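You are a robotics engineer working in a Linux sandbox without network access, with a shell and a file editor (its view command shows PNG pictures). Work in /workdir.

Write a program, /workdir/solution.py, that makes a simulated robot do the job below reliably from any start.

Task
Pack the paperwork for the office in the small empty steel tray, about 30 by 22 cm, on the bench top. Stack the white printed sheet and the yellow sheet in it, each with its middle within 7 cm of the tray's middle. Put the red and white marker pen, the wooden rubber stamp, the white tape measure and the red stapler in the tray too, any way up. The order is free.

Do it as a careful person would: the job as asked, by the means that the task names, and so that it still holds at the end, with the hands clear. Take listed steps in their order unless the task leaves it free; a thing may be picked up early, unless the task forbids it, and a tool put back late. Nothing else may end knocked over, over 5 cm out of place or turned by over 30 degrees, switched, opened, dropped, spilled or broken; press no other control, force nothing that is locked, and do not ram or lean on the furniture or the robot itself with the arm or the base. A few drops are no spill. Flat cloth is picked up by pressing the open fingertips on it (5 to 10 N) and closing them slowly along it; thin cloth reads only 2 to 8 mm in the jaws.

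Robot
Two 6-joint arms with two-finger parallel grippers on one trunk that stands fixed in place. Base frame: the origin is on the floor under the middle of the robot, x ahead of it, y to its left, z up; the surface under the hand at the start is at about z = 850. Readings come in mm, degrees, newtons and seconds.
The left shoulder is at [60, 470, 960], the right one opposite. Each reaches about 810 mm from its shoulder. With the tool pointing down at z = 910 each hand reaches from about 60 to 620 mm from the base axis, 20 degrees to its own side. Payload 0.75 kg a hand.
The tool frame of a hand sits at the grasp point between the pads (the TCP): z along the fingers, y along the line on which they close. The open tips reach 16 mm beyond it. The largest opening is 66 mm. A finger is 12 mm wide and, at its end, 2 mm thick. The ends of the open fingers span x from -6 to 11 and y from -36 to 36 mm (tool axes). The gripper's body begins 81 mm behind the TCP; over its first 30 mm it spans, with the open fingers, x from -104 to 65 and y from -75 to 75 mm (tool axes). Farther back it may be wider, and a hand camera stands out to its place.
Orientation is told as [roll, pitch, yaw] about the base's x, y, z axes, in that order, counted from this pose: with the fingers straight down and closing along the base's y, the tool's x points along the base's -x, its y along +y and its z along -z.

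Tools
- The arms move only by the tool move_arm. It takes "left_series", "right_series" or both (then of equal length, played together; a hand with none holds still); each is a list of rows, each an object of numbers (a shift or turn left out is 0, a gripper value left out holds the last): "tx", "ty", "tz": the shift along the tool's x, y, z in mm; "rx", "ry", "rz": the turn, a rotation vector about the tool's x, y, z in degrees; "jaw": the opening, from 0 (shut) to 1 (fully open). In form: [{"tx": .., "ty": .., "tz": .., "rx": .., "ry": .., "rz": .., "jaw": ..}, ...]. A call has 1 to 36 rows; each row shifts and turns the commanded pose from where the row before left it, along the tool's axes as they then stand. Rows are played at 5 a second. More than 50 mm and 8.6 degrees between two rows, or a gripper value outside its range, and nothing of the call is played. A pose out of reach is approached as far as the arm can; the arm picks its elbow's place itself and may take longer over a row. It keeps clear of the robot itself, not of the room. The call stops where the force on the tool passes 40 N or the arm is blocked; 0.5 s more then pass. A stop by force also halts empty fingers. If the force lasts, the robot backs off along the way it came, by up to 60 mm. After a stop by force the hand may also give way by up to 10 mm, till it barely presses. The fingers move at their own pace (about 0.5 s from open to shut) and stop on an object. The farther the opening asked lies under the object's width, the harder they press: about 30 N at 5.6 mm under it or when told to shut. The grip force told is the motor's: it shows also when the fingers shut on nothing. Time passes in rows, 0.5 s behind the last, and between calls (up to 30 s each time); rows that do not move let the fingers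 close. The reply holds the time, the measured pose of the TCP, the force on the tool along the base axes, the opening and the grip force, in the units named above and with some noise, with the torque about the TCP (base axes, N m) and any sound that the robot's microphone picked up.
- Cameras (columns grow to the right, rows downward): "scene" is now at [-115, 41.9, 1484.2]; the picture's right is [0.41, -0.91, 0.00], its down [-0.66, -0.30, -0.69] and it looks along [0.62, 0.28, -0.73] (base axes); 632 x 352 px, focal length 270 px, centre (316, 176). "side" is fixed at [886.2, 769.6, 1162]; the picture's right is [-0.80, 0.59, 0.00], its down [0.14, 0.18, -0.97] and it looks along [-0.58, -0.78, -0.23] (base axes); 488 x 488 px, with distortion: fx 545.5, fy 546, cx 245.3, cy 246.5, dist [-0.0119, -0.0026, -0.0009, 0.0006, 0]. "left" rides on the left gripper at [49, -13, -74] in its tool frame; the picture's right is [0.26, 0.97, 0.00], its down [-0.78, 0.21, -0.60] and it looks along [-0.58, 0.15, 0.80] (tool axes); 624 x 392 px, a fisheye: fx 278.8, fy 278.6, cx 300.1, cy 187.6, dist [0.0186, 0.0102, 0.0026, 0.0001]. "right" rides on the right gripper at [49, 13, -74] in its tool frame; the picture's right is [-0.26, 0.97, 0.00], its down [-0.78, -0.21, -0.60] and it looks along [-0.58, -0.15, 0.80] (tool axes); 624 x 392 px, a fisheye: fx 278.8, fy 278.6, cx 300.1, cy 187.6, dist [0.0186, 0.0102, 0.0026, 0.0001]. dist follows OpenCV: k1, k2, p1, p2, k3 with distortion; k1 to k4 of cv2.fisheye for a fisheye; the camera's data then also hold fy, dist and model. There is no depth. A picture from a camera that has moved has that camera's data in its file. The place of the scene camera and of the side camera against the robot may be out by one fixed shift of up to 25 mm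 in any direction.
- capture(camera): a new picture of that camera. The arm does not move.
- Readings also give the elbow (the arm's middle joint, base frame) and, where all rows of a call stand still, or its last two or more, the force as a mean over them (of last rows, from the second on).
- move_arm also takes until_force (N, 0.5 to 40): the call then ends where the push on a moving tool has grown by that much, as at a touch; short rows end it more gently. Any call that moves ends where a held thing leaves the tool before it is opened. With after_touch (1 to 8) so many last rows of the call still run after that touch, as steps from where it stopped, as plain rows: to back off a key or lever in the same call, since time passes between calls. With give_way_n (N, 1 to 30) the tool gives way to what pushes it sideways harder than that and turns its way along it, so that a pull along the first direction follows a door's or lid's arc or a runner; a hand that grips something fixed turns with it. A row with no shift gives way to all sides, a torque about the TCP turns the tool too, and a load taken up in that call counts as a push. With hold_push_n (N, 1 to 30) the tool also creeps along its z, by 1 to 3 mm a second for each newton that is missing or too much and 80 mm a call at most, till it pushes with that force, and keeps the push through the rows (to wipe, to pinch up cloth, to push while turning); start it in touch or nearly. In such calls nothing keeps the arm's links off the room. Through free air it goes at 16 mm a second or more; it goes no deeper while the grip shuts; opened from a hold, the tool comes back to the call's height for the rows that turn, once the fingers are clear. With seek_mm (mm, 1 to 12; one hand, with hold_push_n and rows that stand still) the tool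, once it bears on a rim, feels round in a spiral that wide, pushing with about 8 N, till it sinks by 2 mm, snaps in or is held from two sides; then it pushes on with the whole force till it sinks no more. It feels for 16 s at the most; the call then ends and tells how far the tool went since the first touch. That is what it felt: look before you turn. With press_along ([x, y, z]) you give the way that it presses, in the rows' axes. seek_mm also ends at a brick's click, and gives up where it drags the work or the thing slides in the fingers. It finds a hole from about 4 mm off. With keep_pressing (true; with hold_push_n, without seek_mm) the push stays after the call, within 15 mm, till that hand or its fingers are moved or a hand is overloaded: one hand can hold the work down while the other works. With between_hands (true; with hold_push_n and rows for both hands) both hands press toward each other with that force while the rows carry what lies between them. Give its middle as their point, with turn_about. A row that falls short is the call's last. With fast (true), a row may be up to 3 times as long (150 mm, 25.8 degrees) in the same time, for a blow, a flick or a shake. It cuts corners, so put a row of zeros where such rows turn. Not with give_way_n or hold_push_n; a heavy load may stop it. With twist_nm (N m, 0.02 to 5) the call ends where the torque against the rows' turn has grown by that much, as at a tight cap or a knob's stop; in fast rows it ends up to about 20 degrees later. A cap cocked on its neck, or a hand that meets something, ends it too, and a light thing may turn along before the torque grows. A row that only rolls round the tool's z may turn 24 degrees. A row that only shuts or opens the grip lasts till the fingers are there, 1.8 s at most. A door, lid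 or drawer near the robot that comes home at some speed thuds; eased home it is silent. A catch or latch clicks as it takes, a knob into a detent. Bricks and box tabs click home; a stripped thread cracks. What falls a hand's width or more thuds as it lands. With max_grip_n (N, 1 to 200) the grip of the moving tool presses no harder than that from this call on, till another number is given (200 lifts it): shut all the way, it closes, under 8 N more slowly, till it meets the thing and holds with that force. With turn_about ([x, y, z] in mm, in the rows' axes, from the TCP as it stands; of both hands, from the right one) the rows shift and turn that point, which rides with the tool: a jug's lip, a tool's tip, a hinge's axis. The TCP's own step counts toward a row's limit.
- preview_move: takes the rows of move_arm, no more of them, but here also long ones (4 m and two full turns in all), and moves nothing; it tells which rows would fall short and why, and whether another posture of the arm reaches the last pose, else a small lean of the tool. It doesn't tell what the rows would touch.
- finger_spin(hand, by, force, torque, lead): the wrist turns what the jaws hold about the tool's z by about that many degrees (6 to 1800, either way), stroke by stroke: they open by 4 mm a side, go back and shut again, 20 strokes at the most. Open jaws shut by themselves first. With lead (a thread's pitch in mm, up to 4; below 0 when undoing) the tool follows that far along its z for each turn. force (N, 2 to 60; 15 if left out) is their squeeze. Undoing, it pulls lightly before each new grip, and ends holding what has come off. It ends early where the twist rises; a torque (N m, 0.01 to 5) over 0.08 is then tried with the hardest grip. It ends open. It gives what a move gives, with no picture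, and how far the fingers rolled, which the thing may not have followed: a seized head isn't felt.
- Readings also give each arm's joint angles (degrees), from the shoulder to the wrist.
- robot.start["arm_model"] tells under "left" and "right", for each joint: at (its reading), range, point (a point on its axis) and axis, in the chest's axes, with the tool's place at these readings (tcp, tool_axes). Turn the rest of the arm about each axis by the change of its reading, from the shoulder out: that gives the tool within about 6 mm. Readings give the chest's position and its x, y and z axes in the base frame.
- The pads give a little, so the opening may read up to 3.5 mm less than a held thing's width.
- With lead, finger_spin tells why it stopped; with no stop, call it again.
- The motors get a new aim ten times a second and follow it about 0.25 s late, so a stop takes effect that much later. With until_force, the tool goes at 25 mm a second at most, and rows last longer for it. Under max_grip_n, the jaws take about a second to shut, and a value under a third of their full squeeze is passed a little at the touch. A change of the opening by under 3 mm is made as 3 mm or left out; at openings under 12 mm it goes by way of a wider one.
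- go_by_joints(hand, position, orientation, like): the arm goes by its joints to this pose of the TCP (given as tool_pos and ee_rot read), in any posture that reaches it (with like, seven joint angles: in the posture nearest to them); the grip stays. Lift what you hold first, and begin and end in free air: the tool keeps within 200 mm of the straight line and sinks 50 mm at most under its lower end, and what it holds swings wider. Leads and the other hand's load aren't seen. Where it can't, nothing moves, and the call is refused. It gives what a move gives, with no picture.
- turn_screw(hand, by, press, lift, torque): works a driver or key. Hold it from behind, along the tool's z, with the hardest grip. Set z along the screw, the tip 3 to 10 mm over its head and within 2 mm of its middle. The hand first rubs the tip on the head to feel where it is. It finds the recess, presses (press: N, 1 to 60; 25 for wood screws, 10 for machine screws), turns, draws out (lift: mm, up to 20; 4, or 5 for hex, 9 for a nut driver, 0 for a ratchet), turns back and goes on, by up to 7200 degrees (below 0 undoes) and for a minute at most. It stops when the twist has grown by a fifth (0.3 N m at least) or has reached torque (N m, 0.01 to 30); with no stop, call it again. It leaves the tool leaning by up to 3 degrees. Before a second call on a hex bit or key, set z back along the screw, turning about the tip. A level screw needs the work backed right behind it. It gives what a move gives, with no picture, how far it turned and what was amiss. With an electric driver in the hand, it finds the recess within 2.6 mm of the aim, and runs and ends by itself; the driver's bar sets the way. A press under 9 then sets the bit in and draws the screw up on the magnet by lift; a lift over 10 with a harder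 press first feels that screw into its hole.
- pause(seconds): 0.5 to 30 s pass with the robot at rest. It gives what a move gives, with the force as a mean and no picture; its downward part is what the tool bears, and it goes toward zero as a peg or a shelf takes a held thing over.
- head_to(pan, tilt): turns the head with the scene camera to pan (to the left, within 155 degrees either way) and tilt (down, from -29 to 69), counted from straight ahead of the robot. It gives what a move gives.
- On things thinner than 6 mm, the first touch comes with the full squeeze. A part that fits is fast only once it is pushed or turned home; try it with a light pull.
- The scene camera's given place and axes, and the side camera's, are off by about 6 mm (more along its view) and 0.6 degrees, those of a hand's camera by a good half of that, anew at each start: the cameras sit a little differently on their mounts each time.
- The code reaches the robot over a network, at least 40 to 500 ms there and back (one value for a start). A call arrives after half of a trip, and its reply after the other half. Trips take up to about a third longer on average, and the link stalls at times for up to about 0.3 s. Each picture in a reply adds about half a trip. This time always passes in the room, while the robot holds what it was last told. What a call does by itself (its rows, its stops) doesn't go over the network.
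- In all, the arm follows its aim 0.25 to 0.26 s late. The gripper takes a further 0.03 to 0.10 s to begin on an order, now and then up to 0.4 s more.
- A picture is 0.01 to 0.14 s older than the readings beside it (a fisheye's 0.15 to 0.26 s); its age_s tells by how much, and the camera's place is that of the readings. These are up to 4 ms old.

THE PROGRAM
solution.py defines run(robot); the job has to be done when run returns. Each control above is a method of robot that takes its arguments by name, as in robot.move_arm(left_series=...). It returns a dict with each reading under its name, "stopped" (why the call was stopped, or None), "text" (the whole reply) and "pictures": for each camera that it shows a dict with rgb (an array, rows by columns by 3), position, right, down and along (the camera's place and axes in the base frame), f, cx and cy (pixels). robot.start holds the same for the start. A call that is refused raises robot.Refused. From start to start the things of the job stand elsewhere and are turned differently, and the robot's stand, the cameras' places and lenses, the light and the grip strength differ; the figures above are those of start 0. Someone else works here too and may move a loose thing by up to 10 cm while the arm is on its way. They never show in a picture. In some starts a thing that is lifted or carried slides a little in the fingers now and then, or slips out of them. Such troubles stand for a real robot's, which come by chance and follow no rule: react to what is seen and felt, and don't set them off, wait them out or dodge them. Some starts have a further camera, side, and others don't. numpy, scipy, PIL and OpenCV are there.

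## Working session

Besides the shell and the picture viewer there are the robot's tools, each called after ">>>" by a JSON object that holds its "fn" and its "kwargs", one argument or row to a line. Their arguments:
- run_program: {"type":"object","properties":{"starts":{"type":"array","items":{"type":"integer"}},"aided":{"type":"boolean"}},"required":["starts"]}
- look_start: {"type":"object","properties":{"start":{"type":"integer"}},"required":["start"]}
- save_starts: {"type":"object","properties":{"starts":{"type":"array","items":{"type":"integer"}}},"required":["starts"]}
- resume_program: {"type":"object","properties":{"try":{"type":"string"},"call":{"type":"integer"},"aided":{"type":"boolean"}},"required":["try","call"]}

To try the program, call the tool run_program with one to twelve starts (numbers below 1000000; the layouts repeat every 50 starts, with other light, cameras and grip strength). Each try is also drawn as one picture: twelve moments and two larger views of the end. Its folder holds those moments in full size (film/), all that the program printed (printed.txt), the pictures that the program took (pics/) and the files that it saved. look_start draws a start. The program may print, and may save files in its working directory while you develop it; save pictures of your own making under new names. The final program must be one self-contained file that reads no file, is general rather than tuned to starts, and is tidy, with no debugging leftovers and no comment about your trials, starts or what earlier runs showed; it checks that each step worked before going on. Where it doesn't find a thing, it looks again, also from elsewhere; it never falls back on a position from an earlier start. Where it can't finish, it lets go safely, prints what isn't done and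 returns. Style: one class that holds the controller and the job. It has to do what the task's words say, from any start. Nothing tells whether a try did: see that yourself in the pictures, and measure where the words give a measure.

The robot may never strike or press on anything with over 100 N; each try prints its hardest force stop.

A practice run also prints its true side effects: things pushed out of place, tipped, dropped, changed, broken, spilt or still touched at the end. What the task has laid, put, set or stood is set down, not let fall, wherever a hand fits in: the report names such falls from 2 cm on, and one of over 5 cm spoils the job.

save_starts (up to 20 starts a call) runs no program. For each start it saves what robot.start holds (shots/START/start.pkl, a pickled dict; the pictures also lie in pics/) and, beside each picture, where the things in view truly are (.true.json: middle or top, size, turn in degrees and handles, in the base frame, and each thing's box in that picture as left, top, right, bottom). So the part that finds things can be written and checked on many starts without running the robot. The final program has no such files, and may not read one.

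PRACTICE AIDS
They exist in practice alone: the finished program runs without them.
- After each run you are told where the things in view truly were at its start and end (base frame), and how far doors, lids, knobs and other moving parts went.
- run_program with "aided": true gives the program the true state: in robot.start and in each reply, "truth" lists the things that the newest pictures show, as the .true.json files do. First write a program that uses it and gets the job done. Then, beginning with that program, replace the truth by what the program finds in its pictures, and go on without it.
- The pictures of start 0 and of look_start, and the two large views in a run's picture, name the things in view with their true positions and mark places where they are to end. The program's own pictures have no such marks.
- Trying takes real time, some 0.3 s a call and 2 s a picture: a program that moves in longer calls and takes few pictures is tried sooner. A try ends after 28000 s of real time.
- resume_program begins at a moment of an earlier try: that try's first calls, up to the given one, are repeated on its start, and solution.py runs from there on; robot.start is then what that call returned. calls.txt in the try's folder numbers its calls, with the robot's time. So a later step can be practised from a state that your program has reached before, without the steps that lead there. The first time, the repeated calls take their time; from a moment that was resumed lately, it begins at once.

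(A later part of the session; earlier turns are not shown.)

```bash
cd /workdir && cat src/60_job.py src/90_run.py
```

```text
    # ------------------------------------------------------------------ handling

    def approach(self, plan):
        """Goes over a thing and corrects the grasp by a picture; False if that belies a place that is not sure."""
        hand, thing = plan.hand, self.things[plan.name]
        above = self.raised(hand, plan.place, plan.axes, plan.hover)
        if not self.travel(hand, self.inverse(hand, above, plan.axes)[0]):
            return False
        self.anchor(hand)
        self.set_opening(hand, plan.opening)
        if not self.confirm(plan.name, self.look(hand)):
            return plan.sure
        seen = self.things[plan.name]
        spin = self.turn("z", seen.yaw - thing.yaw)
        plan.place, plan.axes = seen.place + spin @ (plan.place - thing.place), spin @ plan.axes
        return True

    def lower_to(self, hand, place, axes, leeway):
        """Comes down to a pose in stages, making up for the arm's lag; False if held up by more than the leeway."""
        for rise, step in ((22, 14), (0, 7)):
            self.take_up_lag(hand)
            for _ in range(2):
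                if self.line_to(hand, self.raised(hand, place, axes, rise), axes, step):
                    break
            if self.pose(hand)[0][2] > place[2] + rise + leeway:
                return False
        return True

    def slide_on(self, plan):
        """Slides the fingers, tips first, over the tapering top of a thing whose body is too wide for them."""
        top = self.things[plan.name].axes[:, 2]
        return (self.lower_to(plan.hand, plan.place + 22 * top, plan.axes, 12)
                and self.line_to(plan.hand, plan.place - 18 * top, plan.axes, 4))

    def pinch(self, hand):
        """Presses the fingertips on a sheet and slowly closes them along it."""
        for _ in range(3):
            self.press(hand, SHEET_PRESS)
            if self.set_opening(hand, 0, step=3.4):
                break
        self.press(hand, -SHEET_PRESS)

    def holds(self, plan):
        least, most = (0.5, 8) if plan.flat else (0.6 * plan.width, plan.width + 15)
        return least < self.opening(plan.hand) < most

    def take(self, plan):
        """Comes down on a thing and pinches or grips it; returns whether it is held as planned."""
        hand, too_wide = plan.hand, plan.width == FULL_OPENING
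        if not (self.slide_on(plan) if too_wide else self.lower_to(hand, plan.place, plan.axes, 12)):
            return False
        if plan.flat:
            self.pinch(hand)
            return self.holds(plan)
        self.set_opening(hand, plan.width - 4, step=6)
        self.set_opening(hand, 0)
        return self.holds(plan) and (plan.sure or self.off_centre(self.things[plan.name], self.look(hand)) <= 30)

    def haul(self, plan):
        """Slides the held thing a little toward the shoulder, by the freest way."""
        inward = (SHOULDER[plan.hand] - plan.place) * (1, 1, 0)
        angles = np.arange(-45, 46, 15)
        steps = 22 * self.turn("z", angles) @ inward / np.linalg.norm(inward) / np.cos(np.radians(angles))[:, None]
        gaps = [self.clearance(plan.field, plan.place + n * steps, plan.axes[None], plan.balls) for n in (1, 2)]
        step = steps[np.argmax(np.min(gaps, 0, initial=30) - abs(angles) / 8)]
        self.line_to(plan.hand, plan.place, plan.axes, 7)
        plan.place = plan.place + step
        self.note_shift(plan.name, step[:2])
        self.line_to(plan.hand, plan.place, plan.axes, 4)

    def lift(self, plan):
        """Lifts the held thing to the start of its route; if it is too far out for the shoulder, draws it nearer."""
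        hand = plan.hand
        for _ in range(7):
            shoulder = self.joints(hand)[1]
            self.line_to(hand, *self.forward(hand, plan.route[0]), 14)
            if not self.holds(plan):
                break
            if self.joints(hand)[1] < plan.route[0][1] + 2.5:
                self.take_up_lag(hand)
                return True
            if self.joints(hand)[1] < shoulder - 1.5:
                self.take_up_lag(hand)
            else:
                self.haul(plan)
                route = self.route(plan)
                plan.route = plan.route if route is None else route
        return False

    def turn_back(self, plan):
        passed = abs(plan.route - self.goal[plan.hand]).sum(1).argmin()
        self.pass_along(plan.hand, self.even_path(plan.hand, plan.route[passed::-1]))

    def deliver(self, plan):
        """Carries the held thing along its route and lowers it, to another spot if the tray has been moved."""
        hand = plan.hand
        for _ in range(3):
            if not (self.lift(plan) and self.pass_along(hand, plan.route[1:]) and self.holds(plan)):
                break
            if not (plan.in_tray and self.tray_moved(self.look(hand))):
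                rise = SHEET_CREASE if plan.flat else PAPER_DEPTH * plan.in_tray  # pressed paper slips away
                place = self.raised(hand, plan.end_place, plan.end_axes, rise)
                return self.lower_to(hand, place, plan.end_axes, 25) and self.holds(plan)
            self.turn_back(plan)
            amended = self.plan_for(plan.name, [plan])
            if amended is None:
                break
            vars(plan).update(vars(amended))
        return False

    def let_go(self, plan):
        """Opens the fingers gently and withdraws upward; they open wide only where they drag nothing along."""
        hand = plan.hand
        spare, rises = (12, (26, plan.hover)) if plan.flat else (18, (plan.hover,))
        self.set_opening(hand, max(plan.width, self.opening(hand)) + spare, step=5.5)
        place, axes = self.pose(hand)
        for rise in rises:
            self.line_to(hand, self.raised(hand, place, axes, rise), axes, 14)
            self.set_opening(hand, FULL_OPENING)

    def check_delivery(self, plan):
        """Looks where a thing that has been set down really lies; if it is hidden, it counts as where it was let go."""
        name, thing, view = plan.name, self.things[plan.name], self.look(plan.hand)
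        self.things[name] = laid = self.lay(thing.kind, thing.attitude, plan.end_spot, plan.end_yaw)
        if plan.in_tray:
            self.tray_moved(view)
        if plan.flat:
            self.spot_in(name, [view], laid.spot, 130)
        if not (self.packed(name) if plan.flat else self.confirm(name, view)):
            self.spot_in(name, [view] + self.look_around(laid.spot), laid.spot, 130)
        self.things.setdefault(name, laid)

    def transfer(self, plan):
        """Takes a thing and sets it down as planned (True), or else where it was; then finds out where it is."""
        hand = plan.hand
        taken = self.take(plan)
        delivered = taken and self.deliver(plan)
        if taken and not delivered and self.holds(plan):
            self.turn_back(plan)
            self.lower_to(hand, plan.place, plan.axes, np.inf)
        spot = self.pose(hand)[0][:2]
        self.let_go(plan)
        if delivered:
            self.check_delivery(plan)
        else:
            self.seek(plan.name, spot)
        return delivered

    def drag(self, plan):
        """Presses on a thing and drags it over the bench; returns whether it is then seen to have come along."""
        hand, thing = plan.hand, self.things[plan.name]
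        if self.lower_to(hand, plan.place, plan.axes, 35):
            self.press(hand, DRAG_PRESS)
            self.take_up_lag(hand)
            place, axes = self.pose(hand)
            for _ in range(3):
                if self.line_to(hand, place + plan.drag, axes, 6):
                    break
            self.press(hand, -DRAG_PRESS)
        self.let_go(plan)
        self.seek(plan.name, thing.spot + plan.drag[:2])
        return self.apart(self.things.get(plan.name, thing), thing) > 10

    # ------------------------------------------------------------------ the job

    def pack(self, name):
        """Sets one thing down in the tray, trying other grasps where one fails."""
        tried, last, set_down = [], None, True
        for _ in range(ATTEMPTS):
            if not {name, "tray"} <= set(self.things) or (self.packed(name) and set_down):
                return
            thing, plan = self.things[name], self.plan(name, tried)
            if plan is None:
                return
            plan.sure = last is not None and self.apart(last, thing) < 30  # a closer look has borne out its place
            last = thing
            if not self.approach(plan):
                self.seek(name, thing.spot)
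            elif plan.drag is None:
                tried.append((plan.hand, plan.place, plan.axes))
                set_down = self.transfer(plan)
            elif not self.drag(plan):
                return

    def do_job(self):
        self.take_stock()
        for group in (SHEETS, SOLIDS):
            for name in group:
                self.pack(name)
            if not all(map(self.packed, group)):
                self.take_stock()
                for name in group:
                    self.pack(name)
        for hand in HANDS:
            self.travel(hand, PARKED)
        left_out = [name for name in ITEMS if not self.packed(name)]
        print("Not in the tray: " + ", ".join(left_out) if left_out else "Everything is in the tray.")


def run(robot):
    Packer(robot).do_job()
```

```bash
cd /workdir && cat src/00_head.py; cat tools/dry6.py | head -60; ls runs/054_start39 runs/054_start39/film | head -40
```

```text
"""Packs two sheets, a marker, a stamp, a tape measure and a stapler into the steel tray.

Lengths are in mm, angles in degrees and places in the robot's base frame, unless noted.
"""
from contextlib import suppress
from functools import lru_cache
from itertools import combinations, product
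from types import SimpleNamespace

import cv2
import numpy as np
from scipy import ndimage
from scipy.spatial.transform import Rotation

BENCH, UP = 850.0, np.array([0.0, 0.0, 1.0])
HANDS = ("left", "right")

# The arms. Joints: waist, shoulder, elbow, forearm roll, wrist pitch, wrist roll.
SIDE = {"left": -1, "right": 1}
SHOULDER = {hand: np.array([60.0, -470.0 * SIDE[hand], 960.0]) for hand in HANDS}
UPPER_ARM, FOREARM, HAND_LENGTH, ARM_BEND = 305.85, 300.0, 199.75, 11.23
JOINT_LOW = np.array([-60, -60, 22, -150, 10, -171])
JOINT_HIGH = np.array([100, 67, 165, 150, 120, 171])
JOINT_SPARE = 2.8
JOINT_FRICTION = np.array([0.1, 0.85, 0.7, 0.1, 0.5, 0.3])
JOINT_STIFFNESS = np.array([4600.0, 4000.0])  # N mm per degree, shoulder and elbow
FULL_OPENING = 66.0
FINGER = np.array([(x, y, z) for xs, thickness, z in (((-3, 8), 3, 16), ((-36, 29), 24, -48), ((-36, 29), 24, -58))
                   for x in xs for y in (0, thickness)], float)
PARKED = np.array([-8.0, -12.0, 96.0, 0.0, 96.0, 0.0])
SURVEY = np.array([
    [0, -12, 88, 0, 108, 0], [20, 0, 100, -20, 58, 30], [58, 5, 72, -8, 104, 10], [50, 10, 84, 22, 66, -110],
    [32, 18, 60, -18, 94, -85], [28, 32, 50, 15, 112, -10], [52, 20, 60, 18, 94, 85], [8, 12, 66, 15, 96, 95],
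    [-18, 28, 48, 0, 70, 168], [-2, 38, 42, -8, 50, 165], [12, 26, 50, 12, 76, 150], [22, 38, 42, 8, 50, 160],
    [32, 26, 50, -10, 72, 168], [44, 36, 44, 10, 56, 155]], float)
# The rest of the hand, as balls in the tool's axes: rail, camera, bracket and wrist.
BODY = np.array([(x, y, -84, 13) for x in (-14, 14) for y in range(-66, 67, 22)]
                + [(x, y, -74, 11) for x in (40, 56) for y in (-13, 13)]
                + [(x, y, z, 15) for x, z in ((-92, -103), (-68, -113), (-92, -122)) for y in (-24, 0, 24)]
                + [(0, 0, z, 40) for z in (-130, -165, -200)], float)
PAD = np.array([2.5, 0.0, 5.0])
DRAG_LEANS = range(-30, 1)  # at which the fingertips get a hold on the top of a thing
TRAVEL_HEIGHT, HOVER = BENCH + 150, 70.0
AMPLE_GAP, LEAST_GAP = 38.0, 18.0  # between a carried thing and what it passes
NEAR_REACH, EASY_REACH, FULL_REACH = 420.0, 575.0, 594.0  # from shoulder to wrist
SHEET_HOVER, SHEET_CREASE, SHEET_LEEWAY, PAPER_DEPTH = 155.0, 14.0, 62.0, 4.0
SHEET_PRESS, DRAG_PRESS = 12.0, 5.0  # N
ATTEMPTS, NEARBY = 10, 170.0
CRAMPED, HOPELESS = 45, 60  # penalties of a plan

# Calibration: how far joint offsets and camera mounts are expected to be out, for hand cameras and the head's.
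OFFSET_SPREAD = {True: [1, 0.3, 0.4, 4, 2, 2, 3, 3, 3, 0.3, 0.3, 0.3], False: [1] * 6 + [15, 15, 15, 0.7, 0.7, 0.7]}
SLACK_SPREAD = [0.6, 0.6, 0.6, 0.08, 0.08, 0.08]
PIXEL_SHIFT = 0.5

# The map of the bench.
CELL, MAP_ORIGIN, MAP_SHAPE = 2.0, np.array([150.0, -650.0]), (376, 651)
LAYER, LAYERS = 5.0, 30

# The things, built of parts: colour, the axes in which the part is round, its middle, its half sizes, its pitch.
TRAY_HALF, TRAY_FLOOR = np.array([150.0, 110.0]), 3.0
PARTS = {
    "tray": [("edge", "", (149, 0, 44), (2.5, 102, 1), 0), ("edge", "", (-149, 0, 44), (2.5, 102, 1), 0),
             ("edge", "", (0, 109, 44), (142, 2.5, 1), 0), ("edge", "", (0, -109, 44), (142, 2.5, 1), 0)],
    "sheet": [("white", "", (0, 0, 0), (105, 74, 0), 0)],
    "print": [("ink", "", (0, 0, 10), (88, 60, 0), 0)],
    "dye": [("yellow", "", (0, 0, 15), (98, 72, 0), 0)],
    "stapler": [("red", "", (0, 0, 46), (68, 15.5, 8), 7), ("dark", "", (0, 0, 5), (74, 18, 5), 0)],
    "tape measure": [("dark", "xz", (0, 0, 32), (35, 15, 33), 0), ("dark", "", (0, 0, 15), (35, 15, 16), 0),
                     ("white", "xz", (0, 17, 31), (28, 1, 28), 0), ("white", "xz", (0, -17, 31), (28, 1, 28), 0),
                     ("white", "xyz", (23, 0, 59), (10, 8, 4), 40), ("dark", "", (0, -18.5, 31), (19, 0, 13), 0)],
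    "stamp": [("wood", "", (0, 0, 10), (30, 15, 10), 0), ("wood", "xy", (0, 0, 36), (8, 8, 16), 0),
              ("wood", "xyz", (0, 0, 61), (15.5, 15.5, 17), 0)],
    "marker": [("red", "yz", (44, 0, 9), (23.5, 9, 9), 0), ("red", "yz", (-64, 0, 9), (3.5, 8, 8), 0),
               ("white", "yz", (-21, 0, 9), (39.5, 8, 8), 0)]}
SHEETS = ("white sheet", "yellow sheet")
SOLIDS = ("tape measure", "marker", "stapler", "stamp")
ITEMS = SHEETS + SOLIDS
# The ways a thing can lie, as roll and pitch.
ATTITUDES = {kind: [(0, 0)] for kind in PARTS} | {
    "stamp": [(0, 0), (90, 0)], "stapler": [(0, 0), (90, 0), (-90, 0)], "tape measure": [(0, 0), (90, 0)]}
GOOD_MATCH = {"tray": 0.38, "sheet": 0.5, "print": 0.3, "dye": 0.62,
              "marker": 0.55, "stamp": 0.55, "stapler": 0.5, "tape measure": 0.45}
YELLOW_TINT = 0.2
GUESSES = dict.fromkeys(PARTS, 1) | {"marker": 6, "stamp": 6, "stapler": 3, "tape measure": 25}
# Where a thing can be gripped: point, the axis along which the fingers close (None for any), width, penalty.
GRIPS = {
    "sheet": [((x, y, 0), 0, 6, 2 * abs(x) ** 0.5 + (y / 14) ** 2)  # the longer of unequal halves sags and tucks under
              for x, y in [*product((0, -15, 15, -30, 30), (0, -15, 15)), (0, -45), (0, 45), (-65, 0), (65, 0)]],
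    "marker": [((x, 0, 9), 1, 17, abs(x) / 12) for x in (0, -15, 15, -35, 35)],
    "stamp": [((0, 0, 60), None, 31, 0)],
    "stapler": [((x, 0, 41 - x / 8), 1, 33, ((x - 5) / 22) ** 2) for x in (5, -15, 25, -40, 50)]
    + [((25, 0, 26), 2, 52, 0)],
    "tape measure": [((0, 0, 42), 1, 34, 0), ((0, 0, 53), 1, 34, 1), ((-16, 0, 48), 1, 34, 2), ((16, 0, 48), 1, 34, 2),
                     ((0, 0, 51), 0, FULL_OPENING, 10)]}


class Packer:
    """The controller and the job."""

    def __init__(self, robot):
        self.robot = robot
        self.reply = robot.start
        self.offsets = {camera: np.zeros(12) for camera in HANDS + ("scene",)}
        self.aim = {hand: self.read_pose(hand) for hand in HANDS}
        self.goal = {hand: self.joints(hand) for hand in HANDS}
        self.lead, self.trim = ({hand: np.zeros(6) for hand in HANDS} for _ in range(2))
        self.things, self.ground, self.front = {}, np.zeros(MAP_SHAPE), np.inf
        self.mount = {}
        for hand in HANDS:
            place, axes = self.read_pose(hand)
            picture = robot.start["pictures"][hand]
            self.mount[hand] = (axes.T @ (picture["position"] - place), axes.T @ self.picture_axes(picture))

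"""drag plans for a tape that has toppled"""
import sys; sys.path.insert(0,'tools')
from off import *
cv2.setNumThreads(1)
seen=set();tot=[0,0]
for r in sys.argv[1:]:
    r=os.path.basename(r);lay=int(r[9:])%50
    if lay in seen: continue
    seen.add(lay);rng=np.random.default_rng(lay)
    d=pickle.load(open(f'runs/{r}/data.pkl','rb'));w=d['world']
    P=Packer.__new__(Packer);P.offsets=d['offsets'];P.things,P.front,P.ground=dict(d['history'][0][1]),w['front'],w['ground']
    n='tape measure';t=P.things[n];F=P.distances(without=n)[0].copy();k=0
    for _ in range(100):
        s=rng.choice([0,180]);yaw=t.yaw+s+rng.uniform(-45,45)
        m=P.lay(t.kind,(90,0),t.spot,yaw);m=P.lay(t.kind,(90,0),t.spot+(-18,3)+m.axes[:2,2]*rng.uniform(25,60),yaw)
        S=P.surface(m,8)
        if F[P.cells(S)].min()<1 or P.tray_margin(S).max()>-3: continue
        P.things[n]=m;k+=1;o=f"{lay:2} tray {P.things['tray'].spot.round().astype(int)} {m.spot.round().astype(int)}"
        for j in range(5):
            p=q=P.plan(n,[])
            if not q: o+=' STUCK';break
            if p.drag is None: o+=f' OK {p.hand[0]}{p.cost:.0f}';break
            f=P.distances(without=n);b=P.loaded_balls(q,P.things[n])
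            g=min(P.clearance(f,(q.place+s*q.drag)[None],q.axes[None],b)[0] for s in np.linspace(0,1,40))
            P.note_shift(n,q.drag[:2]);o+=f' -{q.hand[0]}{q.lean[0]} c{q.cost:.0f} g{g:.0f}> {P.things[n].spot.round().astype(int)}'
        if j or not p: print(o,flush=True);tot[0]+=1;tot[1]+=bool(p)
        if k==2: break
print(tot)
runs/054_start39:
calls.txt
film
film.png
pics
printed.txt
solution.py

runs/054_start39/film:
00_0s.png
01_25s.png
02_45s.png
03_72s.png
04_99s.png
05_149s.png
06_191s.png
07_231s.png
08_290s.png
09_358s.png
10_425s.png
11_526s.png
```

```bash
cd /workdir && for r in runs/054_* runs/055_*; do echo $r $(wc -l < $r/calls.txt) $(tail -1 $r/calls.txt | cut -c1-80) pics $(ls $r/pics/*.png | wc -l); done; sed -n '60,75p' runs/054_start39/calls.txt | cut -c1-200; cat tools/pv.py | head -30; ls runs/054_start39/pics | grep png | tr '\n' ' '
```

```text
runs/054_start38 190 190 396.9 s move_arm pics 58
runs/054_start39 237 237 525.9 s move_arm pics 70
runs/054_start40 197 197 382.9 s move_arm pics 60
runs/054_start41 233 233 485.9 s move_arm pics 69
runs/054_start42 191 191 389.5 s move_arm pics 58
runs/054_start43 223 223 480.9 s move_arm pics 65
runs/055_start44 211 211 448.5 s move_arm pics 65
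runs/055_start45 220 220 507.8 s move_arm pics 63
runs/055_start46 185 185 416.7 s move_arm pics 56
runs/055_start47 190 190 444.2 s move_arm pics 55
runs/055_start48 196 196 410.1 s move_arm pics 59
runs/055_start49 199 199 383.4 s move_arm pics 59
60 96.6 s move_arm
61 96.8 s capture
62 99.3 s move_arm
63 99.6 s capture
64 134.0 s move_arm
65 140.2 s move_arm
66 141.1 s go_by_joints
67 142.2 s move_arm
68 142.4 s capture
69 145.6 s move_arm
70 147.3 s move_arm
71 148.7 s move_arm
72 152.5 s move_arm
73 153.8 s move_arm
74 157.4 s move_arm
75 165.3 s move_arm
"""pv.py cols scale RUN i j k RUN ...: pictures (by order after the survey, 0 = first) of an unaided run"""
import sys,glob,cv2,os,numpy as np
cols=int(sys.argv[1]);sc=float(sys.argv[2]);ims=[]
for a in sys.argv[3:]:
    if 'start' in a: F=[f for f in sorted(glob.glob(f'runs/{a}/pics/*.png')) if '/000_' not in f][29:];r=a;continue
    lo,_,hi=a.partition('-')
    for i in range(int(lo),min(int(hi or lo)+1,len(F))):
        im=cv2.resize(cv2.imread(F[i]),(int(624*sc),int(392*sc)),interpolation=cv2.INTER_AREA);cv2.putText(im,f'{r[9:]}:{i} {os.path.basename(F[i])[:5]}',(3,14),0,0.5,(0,255,0),1);ims.append(im)
while len(ims)%cols: ims.append(ims[0]*0)
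cv2.imwrite('view/m.png',np.vstack([np.hstack(ims[i:i+cols]) for i in range(0,len(ims),cols)]))
000_left.png 000_right.png 000_scene.png 000_side.png 007_scene.png 009_left.png 011_left.png 014_left.png 016_left.png 019_left.png 021_left.png 024_left.png 026_left.png 029_left.png 031_left.png 034_left.png 036_left.png 038_left.png 041_left.png 045_right.png 047_right.png 050_right.png 052_right.png 055_right.png 057_right.png 060_right.png 062_right.png 065_right.png 067_right.png 070_right.png 072_right.png 074_right.png 077_right.png 084_left.png 096_left.png 105_left.png 110_left.png 120_left.png 129_left.png 133_left.png 139_left.png 147_left.png 149_left.png 152_left.png 157_left.png 168_left.png 170_left.png 173_left.png 178_left.png 184_left.png 187_left.png 188_scene.png 194_left.png 200_right.png 202_right.png 204_right.png 206_right.png 211_right.png 216_right.png 219_right.png 220_scene.png 226_right.png 233_right.png 238_right.png 241_right.png 248_right.png 254_right.png 259_right.png 263_right.png 269_right.png 
```

```bash
cd /workdir && python3 tools/pv.py 6 0.42 054_start39 6-37 && cp view/m.png view/m39.png
```

```text
(no output)
```

View /workdir/view/m39.png

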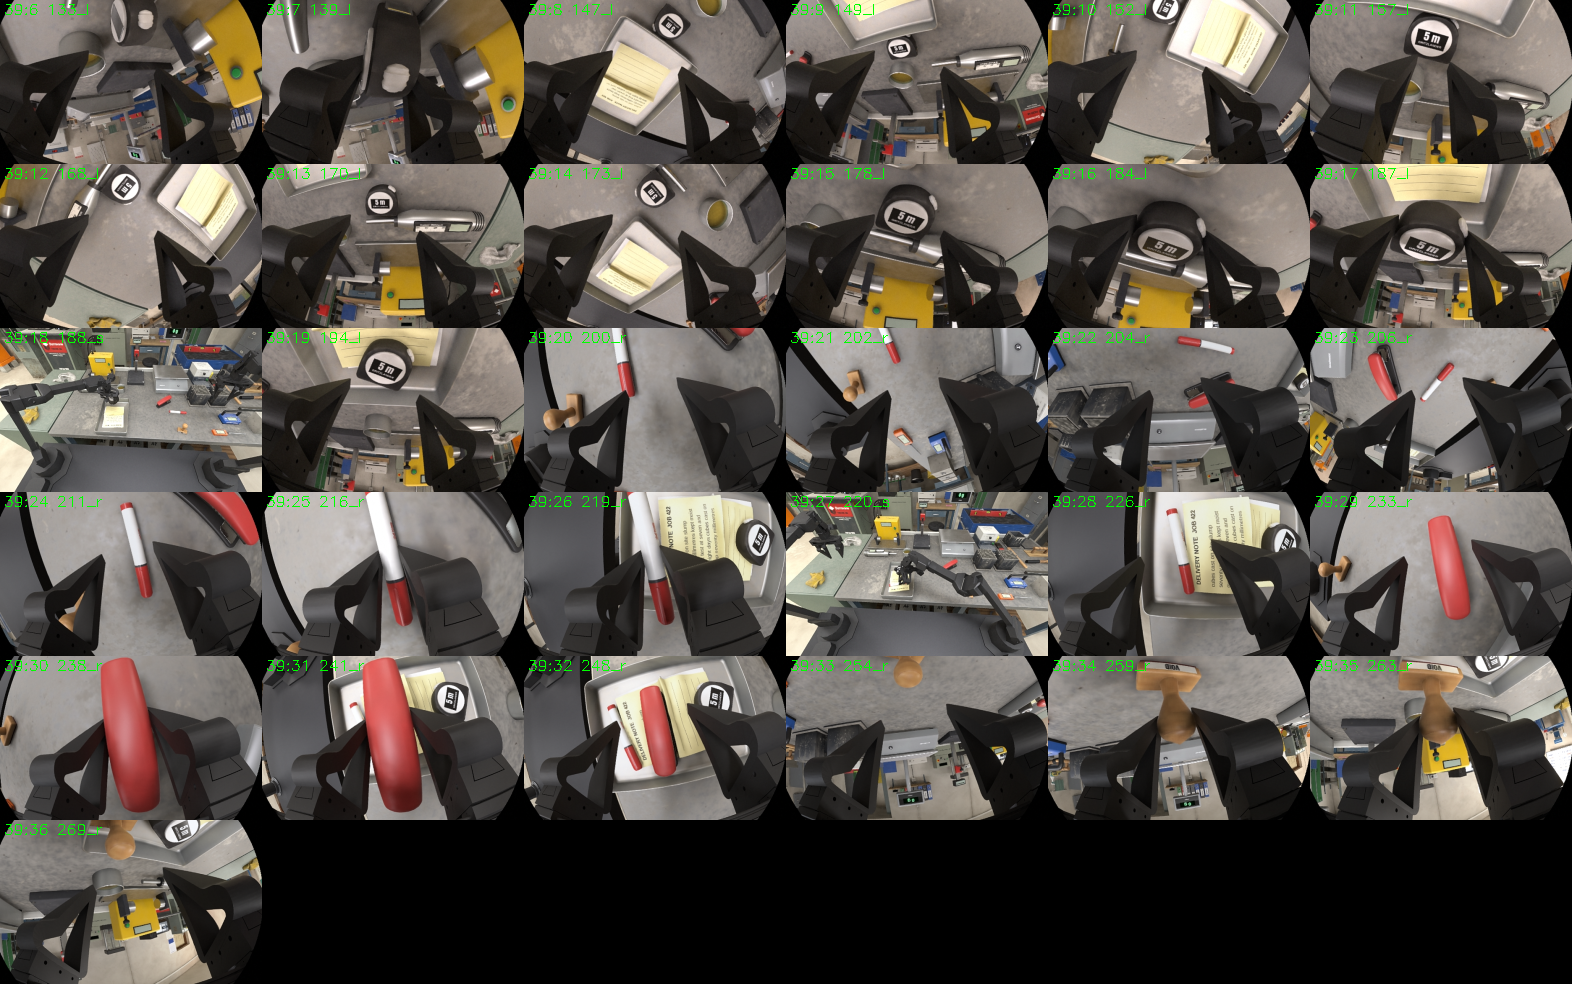

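```bash
cd /workdir && python3 tools/pv.py 6 0.42 054_start41 0-37 && cp view/m.png view/m41.png; python3 tools/pv.py 6 0.42 054_start43 0-37 && cp view/m.png view/m43.png; python3 tools/pv.py 6 0.42 055_start44 0-37 && cp view/m.png view/m44.png; python3 tools/pv.py 6 0.42 055_start45 0-37 && cp view/m.png view/m45.png
```

```text
(no output)
```

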